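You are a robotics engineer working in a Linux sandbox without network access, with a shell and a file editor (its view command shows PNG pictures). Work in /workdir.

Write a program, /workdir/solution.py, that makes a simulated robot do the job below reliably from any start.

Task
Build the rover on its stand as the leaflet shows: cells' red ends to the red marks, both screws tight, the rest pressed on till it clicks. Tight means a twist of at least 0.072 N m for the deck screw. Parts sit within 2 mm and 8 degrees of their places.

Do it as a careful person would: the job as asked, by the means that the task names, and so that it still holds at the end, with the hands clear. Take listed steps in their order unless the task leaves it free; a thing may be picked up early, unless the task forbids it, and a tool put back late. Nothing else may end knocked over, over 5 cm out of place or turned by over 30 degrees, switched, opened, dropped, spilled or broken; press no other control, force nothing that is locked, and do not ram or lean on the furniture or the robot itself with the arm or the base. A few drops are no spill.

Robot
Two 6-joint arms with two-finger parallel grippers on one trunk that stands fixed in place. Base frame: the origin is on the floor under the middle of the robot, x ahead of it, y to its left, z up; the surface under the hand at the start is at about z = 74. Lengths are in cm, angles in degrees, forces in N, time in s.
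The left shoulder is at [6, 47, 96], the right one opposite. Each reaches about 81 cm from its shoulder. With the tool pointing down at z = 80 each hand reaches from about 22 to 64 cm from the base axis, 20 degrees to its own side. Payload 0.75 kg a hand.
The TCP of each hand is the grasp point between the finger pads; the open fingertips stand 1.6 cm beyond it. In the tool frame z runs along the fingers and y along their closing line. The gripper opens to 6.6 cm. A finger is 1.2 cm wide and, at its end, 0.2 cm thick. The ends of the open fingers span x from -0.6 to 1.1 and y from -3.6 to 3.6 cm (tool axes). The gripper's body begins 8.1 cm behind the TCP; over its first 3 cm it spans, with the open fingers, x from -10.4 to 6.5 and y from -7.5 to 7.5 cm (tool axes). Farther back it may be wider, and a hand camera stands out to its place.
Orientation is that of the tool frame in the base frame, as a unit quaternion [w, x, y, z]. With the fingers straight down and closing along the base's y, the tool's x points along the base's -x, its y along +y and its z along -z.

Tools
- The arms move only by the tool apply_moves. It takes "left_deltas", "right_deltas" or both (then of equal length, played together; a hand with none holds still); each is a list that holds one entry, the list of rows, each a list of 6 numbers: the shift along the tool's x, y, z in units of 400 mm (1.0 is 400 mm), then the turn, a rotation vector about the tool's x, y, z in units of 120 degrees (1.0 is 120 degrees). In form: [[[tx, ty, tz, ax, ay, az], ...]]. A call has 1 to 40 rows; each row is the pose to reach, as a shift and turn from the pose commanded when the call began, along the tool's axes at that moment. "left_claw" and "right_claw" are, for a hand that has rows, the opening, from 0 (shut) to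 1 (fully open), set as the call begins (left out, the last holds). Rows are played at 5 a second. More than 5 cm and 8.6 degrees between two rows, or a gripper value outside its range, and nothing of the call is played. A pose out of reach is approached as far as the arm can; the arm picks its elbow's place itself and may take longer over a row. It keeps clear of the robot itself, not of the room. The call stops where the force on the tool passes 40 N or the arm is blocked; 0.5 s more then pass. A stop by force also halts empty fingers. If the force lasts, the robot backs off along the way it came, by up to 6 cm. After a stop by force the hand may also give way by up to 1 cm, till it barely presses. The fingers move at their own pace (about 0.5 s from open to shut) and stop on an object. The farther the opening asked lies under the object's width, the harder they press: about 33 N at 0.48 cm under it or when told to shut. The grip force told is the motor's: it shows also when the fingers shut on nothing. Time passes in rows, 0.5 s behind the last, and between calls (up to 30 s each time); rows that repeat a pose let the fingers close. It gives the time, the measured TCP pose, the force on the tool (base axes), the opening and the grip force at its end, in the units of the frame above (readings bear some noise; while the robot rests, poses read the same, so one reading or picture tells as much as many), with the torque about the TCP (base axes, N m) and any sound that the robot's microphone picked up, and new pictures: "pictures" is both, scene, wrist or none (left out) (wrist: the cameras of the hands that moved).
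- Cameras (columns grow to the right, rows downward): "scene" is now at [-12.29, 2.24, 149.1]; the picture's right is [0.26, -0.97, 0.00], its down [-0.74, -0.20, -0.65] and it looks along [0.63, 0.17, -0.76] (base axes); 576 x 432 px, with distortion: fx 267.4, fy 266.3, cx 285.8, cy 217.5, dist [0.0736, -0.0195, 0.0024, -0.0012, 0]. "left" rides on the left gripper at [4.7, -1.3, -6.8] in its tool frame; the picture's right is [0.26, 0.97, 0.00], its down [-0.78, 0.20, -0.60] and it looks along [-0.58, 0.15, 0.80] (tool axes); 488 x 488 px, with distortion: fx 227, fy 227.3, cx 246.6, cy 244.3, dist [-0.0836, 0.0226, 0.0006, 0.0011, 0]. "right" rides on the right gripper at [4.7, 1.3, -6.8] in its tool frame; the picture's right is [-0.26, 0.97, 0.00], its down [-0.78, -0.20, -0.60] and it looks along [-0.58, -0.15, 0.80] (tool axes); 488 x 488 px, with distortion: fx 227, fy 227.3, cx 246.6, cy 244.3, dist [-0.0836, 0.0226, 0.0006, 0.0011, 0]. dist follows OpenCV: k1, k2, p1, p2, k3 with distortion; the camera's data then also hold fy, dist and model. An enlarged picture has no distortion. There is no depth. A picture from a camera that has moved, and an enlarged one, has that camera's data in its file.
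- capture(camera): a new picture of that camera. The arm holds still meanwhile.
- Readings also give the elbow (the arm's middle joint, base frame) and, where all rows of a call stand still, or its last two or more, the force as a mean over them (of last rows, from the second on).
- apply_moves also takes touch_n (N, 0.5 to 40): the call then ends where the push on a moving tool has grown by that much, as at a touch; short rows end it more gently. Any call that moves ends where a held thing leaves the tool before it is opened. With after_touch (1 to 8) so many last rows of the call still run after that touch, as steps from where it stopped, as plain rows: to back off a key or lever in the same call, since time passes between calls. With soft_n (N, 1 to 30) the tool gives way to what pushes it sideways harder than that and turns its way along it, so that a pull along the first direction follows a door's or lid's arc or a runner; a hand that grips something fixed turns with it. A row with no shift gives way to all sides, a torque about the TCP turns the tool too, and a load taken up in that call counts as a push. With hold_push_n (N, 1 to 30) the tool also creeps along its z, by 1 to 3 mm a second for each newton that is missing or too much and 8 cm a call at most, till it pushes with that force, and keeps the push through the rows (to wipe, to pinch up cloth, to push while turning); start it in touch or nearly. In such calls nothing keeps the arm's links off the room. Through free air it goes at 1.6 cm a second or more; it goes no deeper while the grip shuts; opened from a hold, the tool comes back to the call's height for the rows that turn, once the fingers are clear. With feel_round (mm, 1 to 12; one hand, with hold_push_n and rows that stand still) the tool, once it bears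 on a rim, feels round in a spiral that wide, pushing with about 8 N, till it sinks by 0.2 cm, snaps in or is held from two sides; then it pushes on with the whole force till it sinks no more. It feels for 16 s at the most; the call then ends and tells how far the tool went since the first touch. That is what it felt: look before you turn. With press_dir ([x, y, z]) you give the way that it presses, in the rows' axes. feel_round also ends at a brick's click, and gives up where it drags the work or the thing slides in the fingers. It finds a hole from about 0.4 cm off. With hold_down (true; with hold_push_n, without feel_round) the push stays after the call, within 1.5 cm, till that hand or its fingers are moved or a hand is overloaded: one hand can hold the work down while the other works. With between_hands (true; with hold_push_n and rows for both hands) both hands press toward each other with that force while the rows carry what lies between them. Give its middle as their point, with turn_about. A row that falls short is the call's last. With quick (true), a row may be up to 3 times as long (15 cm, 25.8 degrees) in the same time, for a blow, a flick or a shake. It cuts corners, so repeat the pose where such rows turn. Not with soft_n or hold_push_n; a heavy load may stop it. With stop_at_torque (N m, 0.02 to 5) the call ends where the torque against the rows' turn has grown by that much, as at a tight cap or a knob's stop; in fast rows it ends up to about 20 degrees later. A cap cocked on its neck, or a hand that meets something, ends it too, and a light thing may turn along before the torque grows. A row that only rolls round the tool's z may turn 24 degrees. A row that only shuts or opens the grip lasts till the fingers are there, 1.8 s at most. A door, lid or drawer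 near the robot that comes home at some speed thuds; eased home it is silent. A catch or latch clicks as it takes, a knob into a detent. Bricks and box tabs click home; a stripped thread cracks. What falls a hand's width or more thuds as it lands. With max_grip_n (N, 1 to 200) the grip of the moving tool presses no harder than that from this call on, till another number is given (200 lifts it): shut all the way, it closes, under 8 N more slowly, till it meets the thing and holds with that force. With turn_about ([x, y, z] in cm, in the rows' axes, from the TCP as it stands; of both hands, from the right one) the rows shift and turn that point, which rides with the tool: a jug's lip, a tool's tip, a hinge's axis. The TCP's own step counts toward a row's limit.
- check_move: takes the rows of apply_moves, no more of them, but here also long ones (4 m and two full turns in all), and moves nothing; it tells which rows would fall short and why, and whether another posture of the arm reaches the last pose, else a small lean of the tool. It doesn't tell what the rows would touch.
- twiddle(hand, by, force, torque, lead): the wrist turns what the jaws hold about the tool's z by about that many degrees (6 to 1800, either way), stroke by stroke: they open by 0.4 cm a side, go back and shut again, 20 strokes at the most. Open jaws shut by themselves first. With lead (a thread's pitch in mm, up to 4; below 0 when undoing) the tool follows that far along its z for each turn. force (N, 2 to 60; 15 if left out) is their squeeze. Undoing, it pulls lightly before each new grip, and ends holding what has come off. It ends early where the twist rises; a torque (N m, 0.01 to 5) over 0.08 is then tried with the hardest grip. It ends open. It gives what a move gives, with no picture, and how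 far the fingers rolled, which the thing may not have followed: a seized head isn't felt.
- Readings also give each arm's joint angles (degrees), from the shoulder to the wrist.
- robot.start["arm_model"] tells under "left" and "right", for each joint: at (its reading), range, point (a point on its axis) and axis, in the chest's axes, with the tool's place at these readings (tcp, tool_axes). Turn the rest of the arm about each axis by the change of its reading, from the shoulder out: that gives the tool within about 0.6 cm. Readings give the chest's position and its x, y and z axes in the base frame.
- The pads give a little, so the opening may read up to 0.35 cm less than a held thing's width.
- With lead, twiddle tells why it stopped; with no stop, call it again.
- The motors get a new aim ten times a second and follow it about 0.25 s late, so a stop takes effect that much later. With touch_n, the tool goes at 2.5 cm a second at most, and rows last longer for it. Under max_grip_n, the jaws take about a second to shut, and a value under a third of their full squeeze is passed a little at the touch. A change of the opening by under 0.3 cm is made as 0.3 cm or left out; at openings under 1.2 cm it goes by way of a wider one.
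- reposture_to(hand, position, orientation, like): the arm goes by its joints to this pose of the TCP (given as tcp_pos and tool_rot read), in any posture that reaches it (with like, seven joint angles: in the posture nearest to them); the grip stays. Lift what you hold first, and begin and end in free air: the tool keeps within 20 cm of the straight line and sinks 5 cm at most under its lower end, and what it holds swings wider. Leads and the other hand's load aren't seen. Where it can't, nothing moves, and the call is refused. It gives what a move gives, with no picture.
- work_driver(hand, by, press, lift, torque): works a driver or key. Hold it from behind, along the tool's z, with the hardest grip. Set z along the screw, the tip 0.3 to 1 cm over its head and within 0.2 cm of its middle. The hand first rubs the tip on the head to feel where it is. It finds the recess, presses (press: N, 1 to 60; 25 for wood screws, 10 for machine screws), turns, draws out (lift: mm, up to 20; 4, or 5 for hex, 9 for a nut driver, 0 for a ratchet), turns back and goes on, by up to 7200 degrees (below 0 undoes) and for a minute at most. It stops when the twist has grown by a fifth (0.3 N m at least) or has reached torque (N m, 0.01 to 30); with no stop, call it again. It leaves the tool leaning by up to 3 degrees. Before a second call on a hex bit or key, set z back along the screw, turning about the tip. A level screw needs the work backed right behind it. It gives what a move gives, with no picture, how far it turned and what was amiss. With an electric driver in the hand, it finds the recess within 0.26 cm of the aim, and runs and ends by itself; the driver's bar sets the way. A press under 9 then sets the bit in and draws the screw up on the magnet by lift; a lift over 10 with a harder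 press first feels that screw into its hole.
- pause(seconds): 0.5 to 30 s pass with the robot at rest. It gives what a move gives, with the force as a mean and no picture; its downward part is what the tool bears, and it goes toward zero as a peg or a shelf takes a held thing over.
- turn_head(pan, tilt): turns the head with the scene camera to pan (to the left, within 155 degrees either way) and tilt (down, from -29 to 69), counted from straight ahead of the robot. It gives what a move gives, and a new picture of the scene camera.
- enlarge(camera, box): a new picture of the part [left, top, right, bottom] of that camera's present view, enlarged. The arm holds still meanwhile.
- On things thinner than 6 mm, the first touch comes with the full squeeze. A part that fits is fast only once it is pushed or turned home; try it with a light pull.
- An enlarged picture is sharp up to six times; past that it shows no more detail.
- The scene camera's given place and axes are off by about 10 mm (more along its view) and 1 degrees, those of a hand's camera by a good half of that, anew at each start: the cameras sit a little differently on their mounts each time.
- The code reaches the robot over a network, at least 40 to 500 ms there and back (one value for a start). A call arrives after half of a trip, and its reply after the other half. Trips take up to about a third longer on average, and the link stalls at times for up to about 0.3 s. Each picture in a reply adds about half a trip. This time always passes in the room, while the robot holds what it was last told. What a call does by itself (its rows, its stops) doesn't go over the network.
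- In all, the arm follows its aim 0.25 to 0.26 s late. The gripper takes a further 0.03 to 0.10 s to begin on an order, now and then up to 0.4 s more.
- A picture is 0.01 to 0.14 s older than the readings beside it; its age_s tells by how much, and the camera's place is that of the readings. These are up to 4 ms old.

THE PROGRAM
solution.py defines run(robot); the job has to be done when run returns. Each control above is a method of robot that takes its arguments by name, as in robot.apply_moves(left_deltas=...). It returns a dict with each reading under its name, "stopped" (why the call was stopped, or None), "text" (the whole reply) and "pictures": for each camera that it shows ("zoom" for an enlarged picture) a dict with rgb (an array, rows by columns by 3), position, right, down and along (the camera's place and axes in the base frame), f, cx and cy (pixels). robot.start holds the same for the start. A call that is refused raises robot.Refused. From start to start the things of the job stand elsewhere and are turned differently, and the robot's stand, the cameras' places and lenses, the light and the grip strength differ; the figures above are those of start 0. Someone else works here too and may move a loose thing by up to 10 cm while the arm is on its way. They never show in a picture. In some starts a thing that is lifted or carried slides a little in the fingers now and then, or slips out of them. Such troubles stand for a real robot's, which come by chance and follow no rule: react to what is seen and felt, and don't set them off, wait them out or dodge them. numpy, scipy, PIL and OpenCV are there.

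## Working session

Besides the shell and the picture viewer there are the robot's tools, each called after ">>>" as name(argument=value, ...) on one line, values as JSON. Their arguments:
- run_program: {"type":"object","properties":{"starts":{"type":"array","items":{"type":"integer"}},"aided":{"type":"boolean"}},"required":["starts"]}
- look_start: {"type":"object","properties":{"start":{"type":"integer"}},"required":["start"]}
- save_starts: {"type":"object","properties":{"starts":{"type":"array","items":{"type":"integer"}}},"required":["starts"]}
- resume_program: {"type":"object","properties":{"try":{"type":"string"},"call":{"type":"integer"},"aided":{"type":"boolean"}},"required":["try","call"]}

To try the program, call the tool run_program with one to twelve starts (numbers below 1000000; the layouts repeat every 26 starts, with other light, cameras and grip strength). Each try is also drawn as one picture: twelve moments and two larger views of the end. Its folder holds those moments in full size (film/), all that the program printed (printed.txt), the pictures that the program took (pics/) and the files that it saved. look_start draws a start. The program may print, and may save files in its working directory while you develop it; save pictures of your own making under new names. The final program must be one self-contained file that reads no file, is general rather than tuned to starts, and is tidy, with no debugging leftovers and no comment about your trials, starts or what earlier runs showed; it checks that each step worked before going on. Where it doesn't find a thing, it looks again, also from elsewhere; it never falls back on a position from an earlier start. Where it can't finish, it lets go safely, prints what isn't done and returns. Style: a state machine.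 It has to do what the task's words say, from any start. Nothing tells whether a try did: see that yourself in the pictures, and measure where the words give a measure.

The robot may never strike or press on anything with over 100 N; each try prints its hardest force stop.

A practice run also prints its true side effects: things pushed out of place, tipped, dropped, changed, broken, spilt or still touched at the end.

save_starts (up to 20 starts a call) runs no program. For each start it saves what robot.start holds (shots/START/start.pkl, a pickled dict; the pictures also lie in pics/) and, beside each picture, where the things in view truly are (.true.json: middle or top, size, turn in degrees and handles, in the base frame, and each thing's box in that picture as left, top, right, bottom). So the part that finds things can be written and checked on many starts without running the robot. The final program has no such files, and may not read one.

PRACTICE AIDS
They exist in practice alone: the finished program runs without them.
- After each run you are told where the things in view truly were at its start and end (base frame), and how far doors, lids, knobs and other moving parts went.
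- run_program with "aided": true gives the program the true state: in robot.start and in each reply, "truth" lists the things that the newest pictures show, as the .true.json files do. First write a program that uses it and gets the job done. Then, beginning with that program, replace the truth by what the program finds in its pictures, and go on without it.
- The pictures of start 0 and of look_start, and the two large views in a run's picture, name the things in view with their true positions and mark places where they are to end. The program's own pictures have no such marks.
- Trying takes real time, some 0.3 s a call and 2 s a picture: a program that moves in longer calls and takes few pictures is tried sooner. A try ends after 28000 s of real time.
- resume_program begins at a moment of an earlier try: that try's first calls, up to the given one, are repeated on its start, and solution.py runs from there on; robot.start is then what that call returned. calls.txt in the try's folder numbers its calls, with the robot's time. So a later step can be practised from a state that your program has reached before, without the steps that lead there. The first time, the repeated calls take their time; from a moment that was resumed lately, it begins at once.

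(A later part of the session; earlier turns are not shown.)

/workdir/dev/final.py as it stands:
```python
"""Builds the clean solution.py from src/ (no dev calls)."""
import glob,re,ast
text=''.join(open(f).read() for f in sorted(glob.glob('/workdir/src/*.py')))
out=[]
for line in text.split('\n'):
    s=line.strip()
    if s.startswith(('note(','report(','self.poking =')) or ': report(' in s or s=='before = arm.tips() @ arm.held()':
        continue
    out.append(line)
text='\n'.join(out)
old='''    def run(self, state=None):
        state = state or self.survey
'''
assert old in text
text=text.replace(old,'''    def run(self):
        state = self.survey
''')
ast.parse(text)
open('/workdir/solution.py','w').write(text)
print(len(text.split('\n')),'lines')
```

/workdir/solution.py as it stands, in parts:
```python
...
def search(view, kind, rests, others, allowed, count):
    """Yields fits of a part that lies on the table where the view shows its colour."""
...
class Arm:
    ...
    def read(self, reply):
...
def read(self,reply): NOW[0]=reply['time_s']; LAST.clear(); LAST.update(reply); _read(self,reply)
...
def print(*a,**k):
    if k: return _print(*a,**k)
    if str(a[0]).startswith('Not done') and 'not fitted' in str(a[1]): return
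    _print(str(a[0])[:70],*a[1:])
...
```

```bash
cd /workdir && sed -n 76,166p src/f_bench.py; python3 dev/final.py; cat > dev/lint.py <<'E'
import ast,builtins,re,collections
src=open('/workdir/solution.py').read(); tree=ast.parse(src)
stored,loaded,attr_s,attr_l=set(),collections.Counter(),set(),collections.Counter()
for n in ast.walk(tree):
    if isinstance(n,ast.Name): (stored.add(n.id) if isinstance(n.ctx,ast.Store) else loaded.update([n.id]))
    elif isinstance(n,(ast.FunctionDef,ast.ClassDef)): stored.add(n.name)
    elif isinstance(n,ast.arg): stored.add(n.arg)
    elif isinstance(n,ast.alias): stored.add(n.asname or n.name)
    elif isinstance(n,ast.ExceptHandler) and n.name: stored.add(n.name)
    elif isinstance(n,ast.Attribute): (attr_s.add(n.attr) if isinstance(n.ctx,ast.Store) else attr_l.update([n.attr]))
print('undefined',[k for k in loaded if k not in stored and not hasattr(builtins,k)])
print('unused',[k for k in stored if not loaded[k] and not attr_l[k] and not k.startswith('_')])
print('attrs never read',[k for k in attr_s if not attr_l[k]])
for f in ast.walk(tree):
    if isinstance(f,ast.FunctionDef):
        s={n.id for n in ast.walk(f) if isinstance(n,ast.Name) and isinstance(n.ctx,ast.Store)}|{a.arg for a in f.args.args}
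        l={n.id for n in ast.walk(f) if isinstance(n,ast.Name) and isinstance(n.ctx,ast.Load)}
        if u:=[k for k in s-l if k not in('_','self')]: print('unused in',f.name,u)
print('longest line',max(map(len,src.split('\n'))), [i+1 for i,l in enumerate(src.split('\n')) if len(l)>132])
print([l for l in src.split('\n') if re.search(r'open\(|pickle|truth|print\(|imwrite|start \d|trial|earlier run',l)])
E
python3 dev/lint.py
```

```text
GRIP_DOUBTS, WATCH_DOUBTS, SLID_DOUBTS = np.array([(0.15, 0.04, 0.15, 1.5, 4, 1.5), (0.25, 0.1, 0.25, 2, 6, 2),
                                                   (0.6, 0.04, 0.6, 3, 18, 3)])


class Bench:
    """What is known about the things on the bench, and how the arms get round them."""

    def __init__(self, robot):
        self.robot, self.scene, self.eye = robot, Camera(robot, "scene"), None
        self.arms = [Arm(robot, hand) for hand in HANDS]
        self.arms[1].partner, self.arms[0].partner = self.arms
        self.fixtures = self.body()
        self.loose, self.fitted, self.built, self.outline, self.holder, self.driver = [], [], None, None, None, None
        self.random, self.calibrated, self.doubted, self.driver_home = np.random.default_rng(0), False, False, None

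    @property
    def rover(self):
        return self.fitted[0].pose

    def body(self):
        """The robot's own trunk, where the arms' bases have turned out to be."""
        bases = [arm.base(arm.state) for arm in self.arms]
        return [Thing("platform", shift(*np.mean([base[:3, 3] for base in bases], 0)), margin=3.2)] + [
            Thing("turret", base @ shift(*SHOULDER[hand]), margin=2.2) for base, hand in zip(bases, HANDS)]

    def hiding(self, arm):
        """What of the arms may hide things from a hand's camera."""
        return arm.hiding() + ([] if arm.partner.parked else arm.partner.hiding())

    def things(self, without=()):
        return [thing for thing in self.fixtures + self.fitted + self.loose if thing not in without]

    def lumps(self):
        return [thing for thing in self.fixtures if thing.kind == "lump"]

    def add_lump(self, over, x, y):
        """Notes a low thing on the table, which stretches so far to the sides under a pose."""
        place = shift(*over[:2, 3], TABLE_TOP) @ spin(0, 0, rotvec(over)[2])
        self.fixtures.append(Thing("lump", place, Shape(box((-x, x), (-y, y), (0, 1.2), "wood")), -0.2))

    def inside(self, places):
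        """How far places lie within the part of the table on which the job is laid out."""
        return -(places[..., :2] @ self.outline[:, :2].T + self.outline[:, 2]).max(-1)

    @staticmethod
    def allowed(places):
        return (places[:, 0] > 17) & (places[:, 0] < 80) & (abs(places[:, 1]) < 70)

    def overview(self):
        """One large view of the bench, put together from enlarged pictures of the scene camera."""
        focal, centre, image = 1200.0, np.array([1020.0, 620.0]), np.zeros((1000, 2040, 3), np.float32)

        def spread_out(picture, slopes):
            source = np.float32(slopes * picture["f"] + [picture["cx"] - 0.5, picture["cy"] - 0.5])
            return cv2.remap(picture["rgb"], source, None, cv2.INTER_CUBIC, borderMode=cv2.BORDER_REPLICATE)

        whole = self.scene.enlarged((np.array([(0, 0), (2040, 1000)]) - centre) / focal)
        for left, top in itertools.product(range(0, 2040, 510), range(0, 1000, 334)):
            tile = image[top:top + 334, left:left + 510]
            slopes = (np.dstack(np.meshgrid(*map(np.arange, tile.shape[1::-1]))) + [left, top] - centre) / focal
            picture = self.scene.enlarged(np.array([slopes[y, x] - 0.02 * np.array([2 * x + 1, 2 * y + 1])
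                                                    for x in (0, -1) for y in (0, -1)]))
            tile[:] = spread_out(picture, slopes)
            tile *= np.median((spread_out(whole, slopes[::4, ::4]).sum(2) + 1.0) / (tile[::4, ::4].sum(2) + 1))
        view = View(image, focal, centre, camera_pose(picture) if self.eye is None else self.eye)
        (left, top), (right, bottom) = view.pixels([(62, 30, TABLE_TOP), (32, -15, TABLE_TOP)]).astype(int)
        middle = image[top:bottom, left:right]
        self.scene.tint = table_tint(middle)
        view.image = image * np.float32(balanced(middle, self.scene.tint).mean((0, 1)) / middle.mean((0, 1)))
        return view

    def best_of(self, view, kind, guess_lists, reach, spread, least):
        fits = [locate(view, SHAPES[kind], guesses, reach, spread, drawn(self.things())) for guesses in guess_lists]
        best = max(filter(None, fits), key=lambda fit: fit.score, default=None)
        if not best or best.score < least:
            raise Trouble(f"the {kind} is not in sight")
        return best.pose

    def find_station(self, view):
        """Finds the chassis, levels the view by it, and finds the things that stay where they are."""
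        del self.fixtures[3:], self.fitted[:]
        height = TABLE_TOP + PLATE_HEIGHT
        places = seeds(view, "teal", 9, height, drawn(self.things()), self.allowed, 4)
        seen = self.best_of(view, "chassis", [
            [shift(*place + (view.eye[:3, 3] - place) * nearer) @ spin(0, 0, yaw) for yaw in range(-110, -69, 5)
             for nearer in (-0.03, 0, 0.03)] for place in places], 5, (3, 3, 3, 1, 1, 3), 0.6)
        place = view.ground(view.pixels(seen[None, :3, 3]), height)[0]
        rover = shift(*place) @ spin(0, 0, rotvec(seen)[2])
        self.eye = view.eye = rover @ inv(seen) @ view.eye
3187 lines
undefined []
unused []
attrs never read []
longest line 136 [569, 831, 2319]
['                print(f"{state.__name__}: {trouble}")', '            print("Not done:", line)']
```

```bash
cd /workdir; cat src/h_job.py
```

```text
# ---------------------------------------------------------------- the job

MEDIUM, CREEP = (1.2, 4.0), (0.3, 2.0)
PUSHES, MOST_FORCE = (8, 13, 16, 20, 24, 27), 35  # N
DRIVING_PUSHES = (4, 8, 12, 12, 12, 12, 15, 15, 15)
STIRS = (0.07, 0.13, 0.19)  # cm
PATIENCE = 10  # failures in a row


class Search:
    """Where, across its way, a fit may really be; every try that catches makes its surroundings less likely."""

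    PLACES = np.array(list(itertools.product(np.linspace(-0.4, 0.4, 41), repeat=2)))

    def __init__(self, way, scale=1.0):
        self.across, self.scale = normals(way), scale
        self.chances = (1 + (self.PLACES ** 2).sum(1) / 0.16 ** 2) ** -2

    def best(self):
        return self.scale * self.PLACES[ndimage.gaussian_filter(self.chances.reshape(41, 41), 3).argmax()] @ self.across

    def missed(self, offset):
        self.chances *= 1 - 0.68 * np.exp(-((self.PLACES - self.across @ offset / self.scale) ** 2).sum(1) / 0.16 ** 2)


class Job:
    """A state machine: each state is a method that does one step, checks it, and gives the next state."""

    def __init__(self, robot):
        self.robot, self.bench, self.todo = robot, Bench(robot), list(SEATS)
        self.arm, self.plan, self.failures, self.shunned = self.bench.arms[0], None, 0, []
        self.last_seen, self.sought, self.undone, self.grip_width = {}, [], [], 0
        self.slack_screws, self.mirages, self.placed, self.search = [], [], None, None
        self.watches, self.rounds, self.retries, self.hidden, self.tipped = 0, 0, 0, None, None

    def run(self, state=None):
        state = state or self.survey
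        while state:
            try:
                state = state()
            except (Trouble, self.robot.Refused, ValueError, IndexError) as trouble:
                print(f"{state.__name__}: {trouble}")
                self.failures += 1
                state = self.recover if self.failures < PATIENCE + 3 else self.abandon if self.failures < PATIENCE + 5 else None
        self.undone += ["a screw is not tight"] * len(self.slack_screws)
        if self.bench.driver and self.bench.driver.perched:
            self.undone.append("the driver is not back in its holder")
        for line in self.undone + [f"the {seat.kind} is not fitted" for seat in self.todo]:
            print("Not done:", line)

    def use(self, arm):
        """Makes an arm the one at work; the other is parked."""
        self.bench.park(arm.partner)
        self.arm = arm
        return arm

    def face(self, point, distances):
        """Brings the nearer hand's camera to bear on a point. Gives the arm, or None if neither can do that."""
        bench = self.bench
        for arm in sorted(bench.arms, key=lambda arm: norm(SHOULDER[arm.hand] - point) + 15 * arm.parked):
            if len(bench.viewpoints(arm, point, distances)):
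                bench.go_and_face(self.use(arm), point, distances)
                return arm
        return None

    def lose(self, part):
        self.last_seen[part.kind] = part.centre
        self.bench.loose = [other for other in self.bench.loose if other is not part]

    def note_placed(self, part):
        part.pose, part.perched, self.placed = self.bench.rover @ self.todo[0].pose, True, part
        self.bench.loose.append(part)

    def survey(self):
        bench = self.bench
        for arm in bench.arms:
            bench.park(arm)
        self.robot.turn_head(pan=0, tilt=52)
        view = bench.overview()
        bench.find_station(view)
        bench.survey(view)
        return self.calibrate

    def calibrate(self):
        """Each arm learns its errors from views of its fingers and of the chassis, then checks the parts on its side."""
        bench = self.bench
        for arm in bench.arms:
            self.use(arm)
            middle = bench.rover[:3, 3]
            sightings = sum(bench.see_fingers(arm, opening) for opening in (2.0, 3.5, FULL_OPENING))
            bench.go_and_face(arm, middle, (14, 18))
            if sightings < 3 and sightings + sum(bench.see_fingers(arm, opening) for opening in (1.0, 3.0, FULL_OPENING)) < 2:
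                raise Trouble(f"the {arm.hand} hand's camera does not show the fingers")
            postures, visited = bench.viewpoints(arm, middle, (9, 13)), []
            for _ in range(10):
                if bench.see_rover(arm):
                    visited.append(arm.joints)
                if len(visited) == 6:
                    break
                apart = np.linalg.norm(postures[:, None] - np.array(visited + [arm.joints]), axis=2).min(1)
                best = (np.minimum(apart, 80) - 0.2 * np.linalg.norm(postures - arm.joints, axis=1)).argmax()
                bench.go(arm, postures[best])
                postures = np.delete(postures, best, 0)
            if len(visited) < 3:
                raise Trouble(f"the {arm.hand} hand's camera does not show the chassis")
            self.inspect([part for part in bench.loose if (part.centre[1] > 0) == (arm.hand == "left")], arm)
            arm.trusted = arm.state.copy()
        bench.fixtures[:3], bench.calibrated = bench.body(), True
        return self.choose

    def inspect(self, parts, arm=None):
        """Takes a close look at parts, and strikes off those that aren't there."""
        bench, distances = self.bench, (10, 14, 18)
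        while parts := [part for part in parts if not part.inspected and part in bench.loose]:
            part = min(parts, key=lambda part: norm(part.centre - self.arm.tips()[:3, 3]))
            if arm and len(bench.viewpoints(arm, part.centre, distances)):
                bench.go_and_face(arm, part.centre, distances)
            elif arm or not self.face(part.centre, distances):
                self.lose(part)
                continue
            for other in parts:
                x, y, z = apply(inv(self.arm.eye()), other.centre)
                if other is part or (np.hypot(x, y) < 0.7 * z and z < 24):
                    bench.see_part(self.arm, other, 2.5, 0.25 if other is part else 0.75)
            if not part.inspected:
                self.lose(part)

    def later_obstacles(self, part):
        """What will be on the bench when a part's turn comes."""
        bench, kinds = self.bench, [seat.kind for seat in self.todo]
        earlier = self.todo[:kinds.index(part.kind) + kinds.count(part.kind) - 1]
        gone = [other for other in bench.loose if other.kind in kinds[:kinds.index(part.kind)]]
        return bench.things(gone) + [Thing(seat.kind, bench.rover @ seat.pose) for seat in earlier]

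    def choose(self):
        """Decides what comes next: to find a missing part, to shift one that will be hard to get at, or to fit one."""
        self.rounds += 1
        hopeless = self.failures >= PATIENCE or self.rounds > 4 * PATIENCE
        if self.arm.load is self.bench.driver:
            if hopeless or self.retries < 0:
                return self.return_driver
            return self.lay_driver if self.hidden else self.drive if self.slack_screws else self.return_driver
        if self.bench.doubted and not hopeless:
            return self.reseat
        if hopeless or not self.todo:
            return self.take_driver if self.bench.driver.perched and not hopeless else self.finish
        if self.placed:
            return self.check
        bench, seat = self.bench, self.todo[0]
        if self.slack_screws and seat.kind != "screw" and self.failures < PATIENCE - 2:
            return self.take_driver
        self.inspect(bench.loose)
        for kind in (other.kind for other in self.todo):
            if bench.missing(kind) > 0 and (kind == seat.kind or kind not in self.sought):
                self.sought.append(kind)
                return self.hunt
        for part in bench.loose:
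            if not part.vetted and part.shifts < 2 and part.kind in (other.kind for other in self.todo):
                cost = pick_cost(bench, part, self.later_obstacles(part))
                if cost > AWKWARD:
                    self.plan = shift_plan(bench, part)
                    if self.plan.cost + 2 < cost:
                        return self.pick
                part.vetted = True
        parts = [part for part in bench.loose if part.kind == seat.kind]
        parts = [part for part in parts if part.perched] or parts
        self.plan = best_plan(bench, parts, seat, self.shunned)
        if (self.plan.cost == np.inf or self.failures > 3) and hidden_by_driver(bench, parts[0]):
            self.hidden, parts[0].vetted = parts[0], False
            return self.take_driver
        if self.plan.cost == np.inf:
            self.mirages += [parts[0].centre] * (self.failures % 3 > 0)
            self.lose(parts[0])
            raise Trouble(f"there is no way to bring the {seat.kind} to its place")
        return self.pick

    def hunt(self):
        """Looks for a missing part: in its seat, where it was last, from the head, and all over the table with the hands."""
        bench, kind = self.bench, self.sought[-1]

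        def confirmed(candidates):
            for part in candidates:
                known = self.mirages + [other.centre for other in bench.loose if other.kind == kind]
                if any(norm(part.centre - place) < 1.5 for place in known):
                    continue
                bench.loose.append(part)
                self.inspect([part])
                if part in bench.loose:
                    return True
            return False

        def scan(place):
            arm = self.face(place, (14, 18))
            if not arm:
                return False
            view = arm.camera.look(arm.eye(), place[None], 11)
            return (confirmed(bench.candidates(view, kind, 2, RESTS[kind], 0.55, arm.fingers()))
                    or confirmed(bench.perched_candidates(view, kind, arm.fingers())))

        def from_the_head():
            for arm in bench.arms:
                bench.park(arm)
            return confirmed(bench.candidates(bench.overview(), kind, 3, RESTS[kind], 0.5))

        last, home = self.last_seen.get(kind, apply(bench.rover, 15 * EY)), Thing(kind, bench.rover @ self.todo[0].pose)
        if (kind == self.todo[0].kind and norm(last - home.centre) < 4 and self.failures < PATIENCE // 2
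                and self.face(home.centre, (9, 12)) and self.shows_in_place(home)):
            self.note_placed(home)
            return self.poke if self.todo[0].clicks else self.advance
        last = last * [1, 1, 0] + (TABLE_TOP + 2) * EZ
        grid = np.array(list(itertools.product(range(26, 72, 14), range(-63, 64, 14), [TABLE_TOP + 1])), float)
        grid = sorted(grid[bench.inside(grid) > -8], key=lambda place: norm(place - last))
        if scan(last) or from_the_head() or any(map(scan, grid)):
            self.sought = [other for other in self.sought if other != kind]
        elif kind == self.todo[0].kind:
            self.mirages = []
            raise Trouble(f"the {kind} is nowhere to be seen")
        return self.choose

    def touch_table(self, tips, part):
        """Lowers the fingertips from near a pose onto the table, and learns their height from that.

        With that height changes the place at which the line of sight to a part meets the table."""
        arm, sight = self.arm, part.centre - self.arm.eye()[:3, 3]
        down = shift(0, 0, -over_table(tips, arm.opening)) @ tips
        arm.slide(shift(0, 0, -0.15) @ down, CREEP, free=False)
        arm.push(down, 0 * EZ, -3 * EZ, np.zeros(3), 2)
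        note('  touch', over_table(arm.tips(), arm.opening).round(2))
        before = arm.tips()
        arm.touches(lambda state: arm.tips(None, state), np.zeros(3), -EZ, over_table(before, arm.opening))
        change = (arm.tips() - before)[:3, 3]
        part.pose = shift(*change - sight * change[2] / min(sight[2], -0.2 * norm(sight))) @ part.pose

    def pick(self):
        bench, plan, arm, part = self.bench, self.plan, self.use(self.plan.arm), self.plan.part
        tips = part.pose @ plan.pick
        self.shunned.append(plan.grasp)
        bench.go(arm, arm.solve(backed(tips, way_in(tips))), plan.opening)
        part.inspected = False
        for share in (0.35, 0):
            if not bench.see_part(arm, part, 0.8) and not part.inspected:
                raise Trouble(f"the {part.kind} is not where it was")
            tips = part.pose @ plan.pick
            if gaps(bench.fitted, *hand_spheres(tips, plan.opening)).min() < -0.25:
                raise Trouble(f"the rover is in the way of the hand that reaches for the {part.kind}")
            arm.slide(backed(tips, share * way_in(tips)), MEDIUM if share else SLOW)
        if norm((tips - arm.tips())[:3, 3]) > 0.9:
            raise Trouble(f"the hand can't get at the {part.kind}")
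        arm.settle(tips, (0.1, 1))
        arm.relax()
        slippery = part.kind == "screw" or (part.kind in ROUND and not plan.width)
        for leeway in (0.1, 0.13, 0.16, np.inf) if slippery and over_table(tips, arm.opening) < 0.4 else ():
            self.touch_table(tips, part)
            bench.see_part(arm, part, 0.5)
            tips = part.pose @ plan.pick
            note('  off', (tips - arm.tips())[:3, 3])
            if abs((tips - arm.tips())[:2, 3] @ unit(tips[:2, 0])) < leeway:
                break
            arm.slide(shift(0, 0, 0.4) @ arm.tips())
            arm.settle(shift(0, 0, 0.15) @ tips)
        part.inspected = False
        arm.grip(firmly=bool(plan.width))
        if part.perched and arm.opening < 0.1:
            self.mirages.append(part.centre)
            self.lose(part)
        if not (-0.4 < arm.opening - plan.width < 0.15 if plan.width else arm.opening > 0.15):
            raise Trouble(f"the grip on the {part.kind} is {arm.opening} cm wide, which doesn't fit")
        self.shunned.pop()
        arm.carry(part, shift(*(inv(arm.tips()) @ tips)[:3, 3] * [1, 0, 1]) @ inv(plan.grasp))
        self.grip_width, self.retries = arm.opening, 1
        bench.loose.remove(part)
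        seat = self.todo[0]
        if part.kind == seat.kind and norm(part.centre - apply(bench.rover @ seat.pose, part.shape.centre)) < 1.2:
            arm.slide(backed(arm.tips(), bench.rover[:3, :3] @ seat.way * (seat.stroke + 0.3)), CREEP, free=False)
        arm.slide(shift(0, 0, 2.5) @ arm.tips(), (0.8, 3))
        return self.carry if plan.width else self.set_down

    def sees_load(self):
        """Finds how the part sits in the fingers, where it may have slid. False if that doesn't show."""
        return any(self.bench.see_load(self.arm, doubts) for doubts in (GRIP_DOUBTS, SLID_DOUBTS))

    def see_load(self):
        if not self.sees_load():
            raise Trouble(f"the {self.arm.load.kind} can't be made out in the fingers")

    def carry(self):
        """Brings the part over its goal; if the way it is held doesn't allow for that goal, another is planned."""
        bench, arm, seat = self.bench, self.arm, self.todo[0]

        def lead_in():
            return bench.rover[:3, :3] @ seat.way * (seat.stroke + 1.5) if self.plan.direct else -2.5 * EZ
< truncated lines 295-540 >
....placed
        if norm(self.arm.tips()[:3, 3] - part.centre) > 11 or not self.shows_in_place(part):
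            self.ease_off()
            if not self.face(part.centre, (9, 12)) or not self.shows_in_place(part):
                self.placed, part.inspected = None, False
                raise Trouble(f"the {part.kind} is not in its place")
        return self.poke if self.todo[0].clicks else self.advance

    def press_home(self, seat):
        """Presses on a part that is in its seat with shut fingertips. True if it clicks."""
        bench, way = self.bench, self.bench.rover[:3, :3] @ seat.way
        for spot in seat.pokes:
            self.ease_off()
            spot = apply(bench.rover @ seat.pose, np.array(spot))
            arm, tips = poking_pose(bench, seat, spot)
            if arm:
                bench.go(self.use(arm), arm.solve(backed(tips, 2 * way)), seat.span)
                if seat.tips_rover:
                    self.steady(tips, spot, seat.burden)
                arm.heard = ""
                self.land(arm, backed(tips, 0.15 * way) if seat.span else tips, way)
                if seat.span:
                    arm.settle(backed(tips, 0.15 * way), (0.045, 0.5))
                    arm.set_opening(0)
                self.poking = tips
                self.press(seat, tips, apply(inv(tips), spot))
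                arm.relax()
                arm.set_opening(seat.span)
                arm.slide(backed(tips, 2.5 * way), MEDIUM)
                if "snap" in arm.heard:
                    return True
        return False

    def poke(self):
        """Presses the part home; if it won't click, it is taken out and put in anew."""
        seat = self.todo[0]
        if not self.press_home(seat):
            if self.failures < PATIENCE // 2:
                self.shunned.append(self.plan.grasp)
                self.placed.inspected, self.placed = False, None
                raise Trouble(f"the {seat.kind} has not clicked")
            self.undone.append(f"the {seat.kind} has not clicked")
        return self.advance

    def mend(self):
        """Presses the nearest part home again, as something has popped out of its catch."""
        fitted = [seat for seat in SEATS if seat.clicks and seat not in self.todo]
        seat = min(fitted, key=lambda seat: norm((seat.pose - self.todo[0].pose)[:3, 3]), default=None)
        if seat and not self.press_home(seat):
            self.undone.append(f"the {seat.kind} may have come loose")
        return self.check

    def advance(self):
        seat = self.todo.pop(0)
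        self.bench.loose.remove(self.placed)
        self.bench.add_to_rover(Thing(seat.kind, self.bench.rover @ seat.pose))
        self.slack_screws += self.bench.fitted[-1:] if seat.kind == "screw" else []
        self.failures, self.rounds, self.shunned, self.placed = 0, 0, [], None
        self.arm.trusted = self.arm.state.copy()
        self.ease_off()
        return self.choose

    def take_driver(self):
        """Takes the driver out of its holder, or from where it was laid."""
        bench, driver = self.bench, self.bench.driver
        arm = self.face(driver.centre, (16, 20))
        if not arm or not bench.see_part(arm, driver, 2.5):
            raise Trouble("the driver is not where it was")
        bench.see_part(arm, bench.holder, 1.0)
        arm, grasp = driver_grasp(bench, [screw.pose[:3, 3] for screw in self.slack_screws], self.hidden)
        tips = driver.pose @ grasp
        bench.go(self.use(arm), arm.solve(backed(tips, 2 * way_in(tips))), FULL_OPENING)
        for share in (1, 0):
            if not bench.see_part(arm, driver, 1.0):
                raise Trouble("the driver is not where it was")
            bench.see_part(arm, bench.holder, 1.0)
            tips = driver.pose @ grasp
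            arm.slide(backed(tips, share * way_in(tips)), MEDIUM)
        arm.settle(tips, (0.1, 1))
        arm.relax()
        arm.set_opening(0)
        if abs(arm.opening - DRIVER_WIDTH) > 0.4:
            raise Trouble(f"the grip on the driver is {arm.opening} cm wide, which doesn't fit")
        arm.carry(driver, inv(grasp))
        arm.weight, self.grip_width, self.retries = DRIVER_WEIGHT, arm.opening, 2
        bench.fixtures.remove(driver)
        bench.driver_home = bench.driver_home if driver.perched else driver.pose
        arm.slide(shift(0, 0, DRIVER_LIFT) @ arm.tips(), (0.8, 3))
        return self.choose

    def lay_driver(self):
        """Lays the driver on the table for the time being, as it keeps the hands from a part where it stands."""
        bench, arm, driver = self.bench, self.arm, self.bench.driver
        goal, cost = laying_pose(bench, arm, inv(arm.held()), *berths(bench, self.hidden))
        if cost == np.inf:
            raise Trouble("there is no place to lay the driver")
        bench.go(arm, arm.solve(shift(0, 0, 3) @ goal @ inv(arm.held())))
        self.see_driver()
        arm.slide(shift(0, 0, -0.1) @ goal @ inv(arm.held()), CREEP, free=False)
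        driver.pose, driver.perched, arm.weight, self.hidden = goal, True, 0.0, None
        self.release(FULL_OPENING)
        bench.fixtures.append(driver)
        bench.see_part(arm, driver, 1.5)
        return self.choose

    def see_driver(self):
        """Finds how the driver sits in the fingers; its handle shows that poorly, so it is first sought as it sat before."""
        fit = self.bench.see_load(self.arm, GRIP_DOUBTS / 4)
        if not fit or fit.score < 0.75 or self.failures % 2:
            self.see_load()
        self.arm.carry(self.arm.load, self.arm.held(), GRIP_DOUBTS)
        self.bench.see_bit(self.arm)

    def draw_bit(self, rise):
        """Draws the bit up out of a screw's head; while it is wedged there, wriggles it under a light pull."""
        arm, start = self.arm, self.arm.tips()
        arm.relax()
        for radius in 2 * STIRS:
            arm.stir(shift(0, 0, 0.2) @ start, arm.held()[:3, 3], radius * normals(EZ), 8 * radius * EZ, 5 * EZ)
            note('  draw', radius, (arm.tips() - start)[:3, 3], arm.force)
            if (arm.tips() - start)[2, 3] > 0.3:
                break
        arm.slide(shift(0, 0, rise) @ start, free=False)
        note('  drawn', rise, (arm.tips() - start)[:3, 3], arm.force)

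    def drive(self):
        """Sets the bit in a screw's head and presses, which starts the driver, till its clutch clicks."""
        bench, arm, screw = self.bench, self.arm, self.slack_screws[0]
        head = apply(screw.pose, 0.41 * EZ)
        self.see_driver()
        goal, cost = driving_pose(bench, arm, inv(arm.held()), head, arm.joints)
        if cost == np.inf:
            self.retries = 0
            raise Trouble("the driver, as it is held, can't be brought to the screw")

        def tips(height):
            return shift(*aside + height * EZ) @ goal @ inv(arm.held())

        def height():
            return (arm.tips() @ arm.held())[2, 3] - head[2]

        aside = bench.random.normal(0, 0.04 * self.failures, 3) * [1, 1, 0]
        bench.go(arm, arm.solve(tips(1.3)))
        arm.shaken(bench.rover[:3, 3])
        bench.see_rover(arm)
        self.see_driver()
        arm.settle(tips(1.0), (0.15, 0.7))
        self.watch_load(np.array([head, head + 3 * EZ]))
        self.steady(tips(-0.9), head, -13 * EZ)
        arm.settle(tips(0.35), (0.05, 0.5))
        arm.heard = ""
        try:
            arm.slide(tips(-0.6 if screw.driven else -0.2), CREEP, free=False)
            for before, force in zip((0,) + DRIVING_PUSHES, DRIVING_PUSHES):
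                clicked = "click" in arm.heard
                arm.push(tips(np.clip(height(), -1.0, 0)), -before * EZ, -force * EZ, arm.held()[:3, 3])
                report(self, force, goal)
                if clicked:
                    break
        finally:
            screw.driven |= height() < -0.5
            if "click" in arm.heard and height() < -0.1:
                screw.pose = shift(0, 0, -SCREW_RISE) @ screw.pose
                self.slack_screws.remove(screw)
                self.failures, self.retries = 0, 2
        self.draw_bit(1.3 - height())
        self.ease_off()
        if screw in self.slack_screws:
            raise Trouble("the driver has not tightened the screw")
        return self.choose

    def return_driver(self):
        """Stands the driver back in its holder."""
        bench, arm, driver, holder = self.bench, self.arm, self.bench.driver, self.bench.holder
        depth = holder.shape.high[2] - IN_HOLDER[2, 3]

        def look():
            self.see_driver()
            bench.see_part(arm, holder, 1.0)
            goal[:3, 3] = (holder.pose @ IN_HOLDER)[:3, 3]

        goal = bench.driver_home.copy()
        self.see_driver()
        bench.go(arm, arm.solve(shift(0, 0, depth + 1.5) @ goal @ inv(arm.held())))
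        look()
        if next(self.lower(goal, -EZ, depth, look, Search(-EZ, 2.5), 10), None) is None:
            raise Trouble("the driver does not go into its holder")
        driver.pose, driver.perched, arm.weight, self.hidden = goal, False, 0.0, None
        self.release(FULL_OPENING)
        bench.fixtures.append(driver)
        if not bench.see_part(arm, driver, 1.0):
            self.undone.append("the driver does not seem to stand in its holder")
        return self.choose

    def recover(self):
        """Gets the arms into a known state, clear of things."""
        bench, arm = self.bench, self.arm
        for some in bench.arms:
            if some is arm or not some.in_step:
                with contextlib.suppress(self.robot.Refused):
                    some.renew_aim()
        if arm.load and arm.opening < max(self.grip_width - 0.6, 0.12):
            arm.load.pose = arm.tips() @ arm.held()
            self.lose(arm.load)
            arm.carry(None)
        if arm.load is bench.driver and norm((arm.tips() @ arm.held() - bench.rover)[:3, 3]) < 9:
            self.draw_bit(2.2)
        elif arm.load and bench.room(arm, arm.joints) < 0.5:
            arm.slide(shift(0, 0, 2) @ arm.tips())
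        elif not arm.load and bench.fitted and bench.room(arm, arm.joints) < 1.5:
            self.release(PICK_SLACK)
        self.ease_off()
        if bench.doubted and arm.load and self.retries > 0 and self.failures < PATIENCE:
            return self.reseat
        self.retries -= 1
        if arm.load and arm.load is not bench.driver:
            if self.plan.width and self.retries >= 0 and self.failures < PATIENCE:
                return self.carry
            self.shunned.append(inv(arm.held()))
            self.plan = Shift(bench, arm.load, arm)
            if self.plan.cost < np.inf:
                return self.set_down
            raise Trouble(f"there is no place to put the {arm.load.kind} down")
        return self.choose if bench.calibrated or self.failures >= PATIENCE else self.survey

    def reseat(self):
        """Takes a good look at the rover. If it has come to ride on the fence of its stand, both hands are freed for it."""
        bench, loaded, middle = self.bench, self.arm.load, self.bench.rover[:3, 3]
        for arm in bench.arms:
            arm.state[:GRIP[0]] = arm.trusted[:GRIP[0]]
            arm.shaken(middle, 2.4)
        if loaded:
            bench.go(self.arm, self.arm.solve(shift(0, 0, 5) @ self.arm.tips()))
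            self.retries = 0
        arm = self.arm.partner if loaded else self.use(min(bench.arms, key=lambda arm: norm(SHOULDER[arm.hand] - middle)))
        for distance in (14, 10, 18):
            bench.go_and_face(arm, middle, (distance,), arm.joints + bench.random.normal(0, 10 * abs(distance - 14), 6))
            view = arm.camera.look(arm.eye(), apply(bench.rover, bench.built.hull), 3)
            fit = bench.find_rover(arm, view, 3.0)
            note('  found', fit and (fit.score, fit.share, log6(inv(bench.rover) @ fit.pose)))
            if fit and fit.share > 0.35:
                break
        else:
            raise Trouble("the rover can't be made out")
        if bench.seated(fit):
            bench.doubted, self.retries, self.rounds = False, 1, 0
            bench.see_rover(arm, view)
        self.tipped = fit.pose
        return self.drag if bench.doubted and not loaded else self.recover

    def drag(self):
        """Sets a fingertip on the rover, and drags it off the fence: home, and a little downhill."""
        bench, homes = self.bench, holding_spots(self.bench)
        slope, spots = self.tipped[:3, 2] * [1, 1, 0], apply(self.tipped @ inv(bench.rover), homes)
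        ways = (homes - spots) * [1, 1, 0] + 0.35 * slope / max(norm(slope), 0.025)
        local, twist = apply(inv(bench.rover), homes), angle_between(self.tipped[:3, 0] * [1, 1, 0], bench.rover[:3, 0])
        penalties = (0.3 * (spots.mean(0) - spots) @ unit(slope) + 10 * abs(local[:, 0] * (slope @ bench.rover[:3, 1]))
                     - 3 * np.linalg.norm(ways, axis=1) - 0.4 * min(twist, 4) * np.linalg.norm(local[:, :2], axis=1))
        _, arm, tips, best = pressing_pose(bench.arms, homes, penalties, -EZ, bench.things())
        if not arm:
            raise Trouble("there is no way to set the rover straight")
        tips, way = shift(*spots[best] - homes[best]) @ tips, unit(ways[best])
        bench.go(self.use(arm), arm.solve(backed(tips, -3 * EZ)), 0)
        arm.settle(backed(tips, -0.8 * EZ), (0.1, 1))
        arm.slide(tips, CREEP, free=False)
        arm.push(tips, 0 * EZ, -7 * EZ, np.zeros(3))
        goal = shift(*ways[best]) @ arm.tips()
        for pull in (3, 6, 9, 12):
            if (goal - arm.tips())[:3, 3] @ way < 0.1 or arm.tips()[2, 3] < homes[best, 2] - 0.4:
                break
            arm.slide(goal, CREEP, free=False, yields=arm.yielding(arm.joints, pull * way - 7 * EZ))
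            note('  drag', (arm.tips() - tips)[:3, 3], ways[best], apply(inv(bench.rover), tips[:3, 3]))
        arm.relax()
        arm.slide(shift(0, 0, 3) @ arm.tips(), MEDIUM)
        self.rounds += 2
        return self.choose

    def finish(self):
        """Makes sure that the rover sits straight on its stand, and takes the hands away."""
        bench = self.bench
        if self.failures < PATIENCE and self.face(bench.rover[:3, 3], (16, 20)):
            self.look_at_rover(self.arm, apply(bench.rover, bench.built.hull))
        for arm in bench.arms:
            bench.park(arm)

    def abandon(self):
        """The last resort: lowers the load onto whatever lies below it, and lets go."""
        arm = self.arm
        if arm.load:
            arm.renew_aim()
            below = np.array([shift(0, 0, -drop) @ arm.tips() for drop in np.arange(0, 50, 0.2)])
            joints = arm.solve(below)
            free = (joint_margin(joints) > 0) & (self.bench.room(arm, np.nan_to_num(joints)) > 0)
            arm.slide(below[free.argmin()], MEDIUM, free=False)
            self.release(FULL_OPENING)
        return self.finish


def run(robot):
    Job(robot).run()
```

```bash
cd /workdir; sed -n 293,420p src/h_job.py
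```

```text
            return bench.rover[:3, :3] @ seat.way * (seat.stroke + 1.5) if self.plan.direct else -2.5 * EZ

        self.sees_load()
        self.watches, self.search = 0, Search(bench.rover[:3, :3] @ seat.way)
        for _ in range(3):
            tips = self.plan.goal @ inv(arm.held())
            if hand_costs(arm, tips, arm.opening + RELEASE_SLACK, bench.things(), lead_in(), HELD_GIVE, RELEASE_SLACK) == np.inf:
                self.shunned.append(self.plan.grasp)
                self.plan = best_plan(bench, [arm.load], seat, self.shunned)
                if self.plan.cost == np.inf:
                    raise Trouble(f"the {seat.kind}, as it is held, can't be brought anywhere")
            if not self.plan.direct:
                return self.set_down
            before = arm.held()
            bench.go(arm, arm.solve(backed(self.plan.goal @ inv(before), lead_in())))
            if not self.sees_load():
                return self.watch
            if path_lengths(np.array([before, arm.held()]), 0.3, 4)[0] < 1:
                return self.insert
        raise Trouble(f"the {seat.kind} does not stay put in the fingers")

    def release(self, slack):
        """Opens the fingers a little and draws the hand back."""
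        arm = self.arm
        arm.relax()
        if arm.shut and arm.opening > 0.2:
            arm.set_opening(arm.opening + slack + 0.1)
        arm.carry(None)
        tips = arm.tips()
        arm.slide(backed(tips, way_in(tips)), MEDIUM)

    def set_down(self):
        """Puts the part down on the table."""
        bench, arm, part, plan = self.bench, self.arm, self.arm.load, self.plan
        bench.go(arm, arm.solve(shift(0, 0, 2.5) @ plan.goal @ inv(arm.held())))
        if plan.width:
            self.sees_load()
        arm.slide(shift(0, 0, -0.05) @ plan.goal @ inv(arm.held()), free=False)
        note('  down', (arm.tips() @ arm.held() - plan.goal)[2, 3].round(2))
        if (arm.tips() @ arm.held() - plan.goal)[2, 3] > 0.6 and self.failures < PATIENCE // 2:
            bench.add_lump(shift(*apply(plan.goal, part.shape.centre)), 3, 3)
            self.retries = 0
            raise Trouble(f"something lies where the {part.kind} was to be put")
        part.pose = laid(part.kind, arm.tips() @ arm.held())
        part.perched, part.vetted, part.shifts = False, bool(plan.width), part.shifts + (not plan.width)
        bench.loose.append(part)
        self.release(PICK_SLACK)
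        bench.see_part(arm, part, 1.5)
        return self.choose

    def look_at_rover(self, arm, points):
        """Finds the rover anew, which may have slid on its stand, in a close view of some points. Gives the view."""
        bench, view = self.bench, arm.camera.look(arm.eye(), points, 2.5)
        arm.shaken(bench.rover[:3, 3])
        if not bench.see_rover(arm, view) and not bench.see_rover(arm):
            bench.doubted = True
            raise Trouble("the rover doesn't show where it should be")
        view.eye = arm.eye()
        return view

    def land(self, arm, tips, way):
        """Sets shut fingertips on the rover, from a little way off."""
        self.look_at_rover(arm, apply(self.bench.rover, self.bench.built.hull))
        arm.settle(backed(tips, 0.8 * way), (0.1, 1))
        arm.slide(tips, CREEP, free=False)

    def steady(self, tips, place, force):
        """Has the other hand hold the rover down, which would tip on its stand when pressed at a place. True if it does."""
        bench, arm, helper = self.bench, self.arm, self.arm.partner
        _, hold, firmness = holding_pose(bench, arm, [arm.tips(), tips], arm.opening + RELEASE_SLACK, place, force)
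        note('  hold', round(firmness), firmness and apply(inv(bench.rover), hold[:3, 3]), firmness and round(angle_between(hold[:3, 2], -EZ)))
        if hold is None or self.failures >= 6:
            return False
        bench.go(helper, helper.solve(backed(hold, -2 * EZ)), 0)
        self.land(helper, hold, -EZ)
        helper.bear_down(hold, firmness)
        return True

    def lift_off(self):
        """Lifts the hand that held the rover down."""
        helper = self.arm.partner
        if not helper.parked and self.bench.room(helper, helper.joints) < 1:
            helper.relax()
            helper.slide(shift(0, 0, 2) @ helper.tips(), MEDIUM)

    def ease_off(self):
        self.lift_off()
        self.bench.park(self.arm.partner)

    def press(self, seat, tips, point, play=np.inf):
        """Pushes harder and harder on a point of the fingertips' frame, and rocks the part, till there is a sound.

        The push leans against any drift to the side. False if a light one leaves the point short by more than some play."""
        arm, rover = self.arm, self.bench.rover[:3, :3]
        way, pivot, start = rover @ seat.way, apply(tips, point), apply(arm.tips(), point)
        force = PUSHES[0] * rover @ seat.thrust
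        arm.push(tips, 0 * force, force, point)
        report(self, PUSHES[0])
        if "snap" not in arm.heard and (pivot - apply(arm.tips(), point)) @ way > play:
            return False
        felt = 0
        for size in PUSHES[1:]:
            size = size if felt < MOST_FORCE - 5 else force @ way
            for rock in [0 * EZ] + (seat.rocks(size) + [0 * EZ] if size > PUSHES[1] else []):
                drift, felt = apply(arm.tips(), point) - start, max(felt, norm(arm.force))
                if "snap" in arm.heard or "pop" in arm.heard or norm(drift) > 0.7 or felt > MOST_FORCE:
                    return True
                before, force = force, size * rover @ seat.thrust - np.clip(20 * (drift - way * (drift @ way)), -4, 4)
                arm.push(nudged(tips, pivot, np.r_[0, 0, 0, rover @ rock]), before, force, point, 2 if rock.any() else 4)
                if "snap" in arm.heard or not rock.any(): report(self, size)
            felt = max(felt, norm(arm.force))
        return True

    def lower(self, goal, way, stroke, look, search, tries):
        """Lowers the load along a way into a fit. Where it catches, stirs it round; then lifts it, looks and tries again.

        Yields the pose meant for the fingertips whenever the load seems to have gone in."""
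        arm, kind = self.arm, self.arm.load.kind
        middle = arm.load.shape.bounds.mean((0, 1)) * (kind != "driver")

        def tips(short):
            return shift(*aside - way * short) @ goal @ inv(arm.held())

        def carried(state):
            return arm.tips(None, state) @ arm.held(state)

        def offset():
            return apply(carried(arm.state), middle) - apply(goal, middle)
```

```bash
cd /workdir; sed -n 420,545p src/h_job.py; grep -n "self.driver\b\|self.driver =" src/f_bench.py | head
```

```text
            return apply(carried(arm.state), middle) - apply(goal, middle)

        def gap():
            return -offset() @ way * ("snap" not in arm.heard)

        def advance(short):
            arm.slide(tips(short), CREEP, free=False)
            if not short and kind not in ("screw", "cell"):
                arm.push(tips(0), way * 0, way * 3, apply(arm.held(), middle), 2)
            for _ in range(2):
                if kind == "cell" and abs((offset() - aside) @ goal[:3, 0]) > 0.06:
                    arm.slide(tips(short), CREEP, free=False)
            report(self, round(short, 2), goal)

        stages = [(stroke - past, stroke - past + lag) for past, lag in ((0.45, 0.25), (1.2, 0.5)) if stroke > past + 0.1]
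        stages.append((0, max(0.25, 0.12 * stroke)))
        for _ in range(tries):
            aside, stirs = search.best(), [] if kind in ("screw", "driver") else list(STIRS)
            search.missed(aside)
            arm.slide(tips(stroke + 0.35))
            look()
            arm.settle(tips(stroke + 0.3), (0.045, 0.5))
            report(self, f'aim {(100 * self.bench.rover[:3, :3].T @ aside).round().astype(int)}', goal)
            for short, caught in stages:
                advance(short)
                while (before := gap()) > caught and stirs:
                    radius = stirs.pop(0)
                    arm.stir(tips(before), apply(arm.held(), middle), radius * normals(way), 10 * radius * way, 3 * way)
                    report(self, f'stir{radius}', goal)
                    if gap() < before - 0.15:
                        aside = offset() - way * (offset() @ way)
                        advance(short)
                if gap() > caught:
                    break
            else:
                yield tips(0)
            left = gap()
            arm.relax()
            if abs(left - stroke) < 0.3:
                arm.touches(carried, middle, way, left - stroke)
            arm.slide(shift(*way * (gap() - stroke - 0.4)) @ arm.tips())

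    def insert(self):
        """Brings the part into its seat, presses it home if it is one that clicks, and lets go."""
        bench, arm, part, seat, goal = self.bench, self.arm, self.arm.load, self.todo[0], self.plan.goal
        look = functools.partial(self.look_at_rover, arm, apply(goal, part.shape.hull))
        self.look_at_rover(arm, apply(bench.rover, bench.built.hull))
        firm = not seat.tips_rover or self.steady(goal @ inv(arm.held()), apply(goal, seat.spot), seat.burden)
        arm.heard = ""
        for tips in self.lower(goal, bench.rover[:3, :3] @ seat.way, seat.stroke, look, self.search, 2 + self.watches):
            if seat.span or not (seat.clicks and firm) or self.press(seat, tips, apply(arm.held(), seat.spot), 0.2):
                break
        else:
            if self.watches < 2:
                return self.watch
            self.retries = 0
            raise Trouble(f"the {part.kind} does not go into its place")
        self.note_placed(part)
        self.release(RELEASE_SLACK)
        if arm.heard.rfind("snap") > arm.heard.rfind("pop"):
            return self.advance
        return self.mend if "pop" in arm.heard and "snap" not in arm.heard else self.check

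    def watch_load(self, points):
        """Has the other hand's camera look at some points of the load from two sides. Gives from how many it saw them."""
        bench, arm, helper, middle = self.bench, self.arm, self.arm.partner, points.mean(0)
        self.lift_off()
        postures = bench.viewpoints(helper, middle, (5, 8, 11), (20, 40, 55, 70))
        sights, seen_from = unit((helper.tips(postures) @ helper.mount)[:, :3, 3] - middle), []
        in_the_way = gaps(obstacles(arm, arm.joints)[:1] + bench.fitted, middle + np.arange(2, 14.0)[:, None, None] * sights)
        costs = 3 * abs(sights[:, 2] - 0.5) + 2 * ramp(0.3 - in_the_way).sum(0) + 0.3 * bench.random.random(len(postures))
        for _ in range(min(4, len(postures))):
            alike = sum(abs(unit(sights[:, :2]) @ side) for side in seen_from)
            best = (costs + 2 * alike + np.linalg.norm(postures - helper.joints, axis=1) / 300).argmin()
            costs += np.exp(-np.linalg.norm(sights - sights[best], axis=1) / 0.2)
            bench.go(helper, postures[best])
            view = helper.camera.look(helper.eye(), points, 3)
            helper.shaken(bench.rover[:3, 3])
            if bench.see_rover(helper) and bench.see_rover(helper, view):
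                view.eye = helper.eye()
                before = arm.tips() @ arm.held()
                seen_from += [unit(sights[best, :2])] if bench.watch_load(arm, view) else []
                note('  watch', len(seen_from), (step_to(before, arm.tips() @ arm.held(), apply(inv(before), middle)).reshape(2, 3) @ bench.rover[:3, :3]).ravel(), sights[best] @ bench.rover[:3, :3])
            if len(seen_from) == 2:
                break
        return len(seen_from)

    def watch(self):
        """Finds with the other hand's camera where the part really is: its own sees poorly how far off it is."""
        bench, arm, seat, goal = self.bench, self.arm, self.todo[0], self.plan.goal
        self.watches += 1
        arm.slide(backed(goal @ inv(arm.held()), bench.rover[:3, :3] @ seat.way * (seat.stroke + 0.6)))
        self.look_at_rover(arm, apply(goal, arm.load.shape.hull))
        seen = self.sees_load()
        arm.carry(arm.load, arm.held(), WATCH_DOUBTS if seen else np.maximum(WATCH_DOUBTS, SLID_DOUBTS))
        if self.watch_load(apply(arm.tips() @ arm.held(), arm.load.shape.hull)):
            self.search = Search(bench.rover[:3, :3] @ seat.way)
        elif not seen:
            raise Trouble(f"the {seat.kind} can't be made out in the fingers")
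        self.ease_off()
        return self.insert

    def shows_in_place(self, part):
        """Whether the camera of the hand at work shows a part at the next seat."""
        bench, goal = self.bench, self.bench.rover @ self.todo[0].pose
        view = self.look_at_rover(self.arm, apply(goal, part.shape.hull))
        fit = locate(view, part.shape, [goal], 0.7, (0.15, 0.15, 0.15, 3, 3, 3),
                     bench.hiding(self.arm) + drawn(bench.things([part])))
        note('  check', fit and (round(fit.score, 2), log6(inv(goal) @ fit.pose)))
        if not fit or fit.score < 0.45:
            return False
        found = untwisted(part.kind, fit.pose, goal)
        moved_by = np.linalg.norm(apply(found, part.shape.hull) - apply(goal, part.shape.hull), axis=1)
        if part.kind != "screw" and not self.todo[0].clicks:
            return moved_by.max() < 0.42
        return moved_by.mean() < 0.3 or path_lengths(np.array([goal, fit.pose]), 0.45, max(8, 14 / part.shape.radius))[0] < 1

    def check(self):
        """Looks whether the part that was put in is in its place; if that doesn't show, looks again from elsewhere."""
        part = self.placed
        if norm(self.arm.tips()[:3, 3] - part.centre) > 11 or not self.shows_in_place(part):
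            self.ease_off()
            if not self.face(part.centre, (9, 12)) or not self.shows_in_place(part):
                self.placed, part.inspected = None, False
                raise Trouble(f"the {part.kind} is not in its place")
        return self.poke if self.todo[0].clicks else self.advance
90:        self.loose, self.fitted, self.built, self.outline, self.holder, self.driver = [], [], None, None, None, None
175:        self.holder, self.driver = Thing("holder", holder), Thing("driver", holder @ IN_HOLDER)
176:        self.fixtures += [self.holder, self.driver]
415:        if arm.load is self.driver:
```

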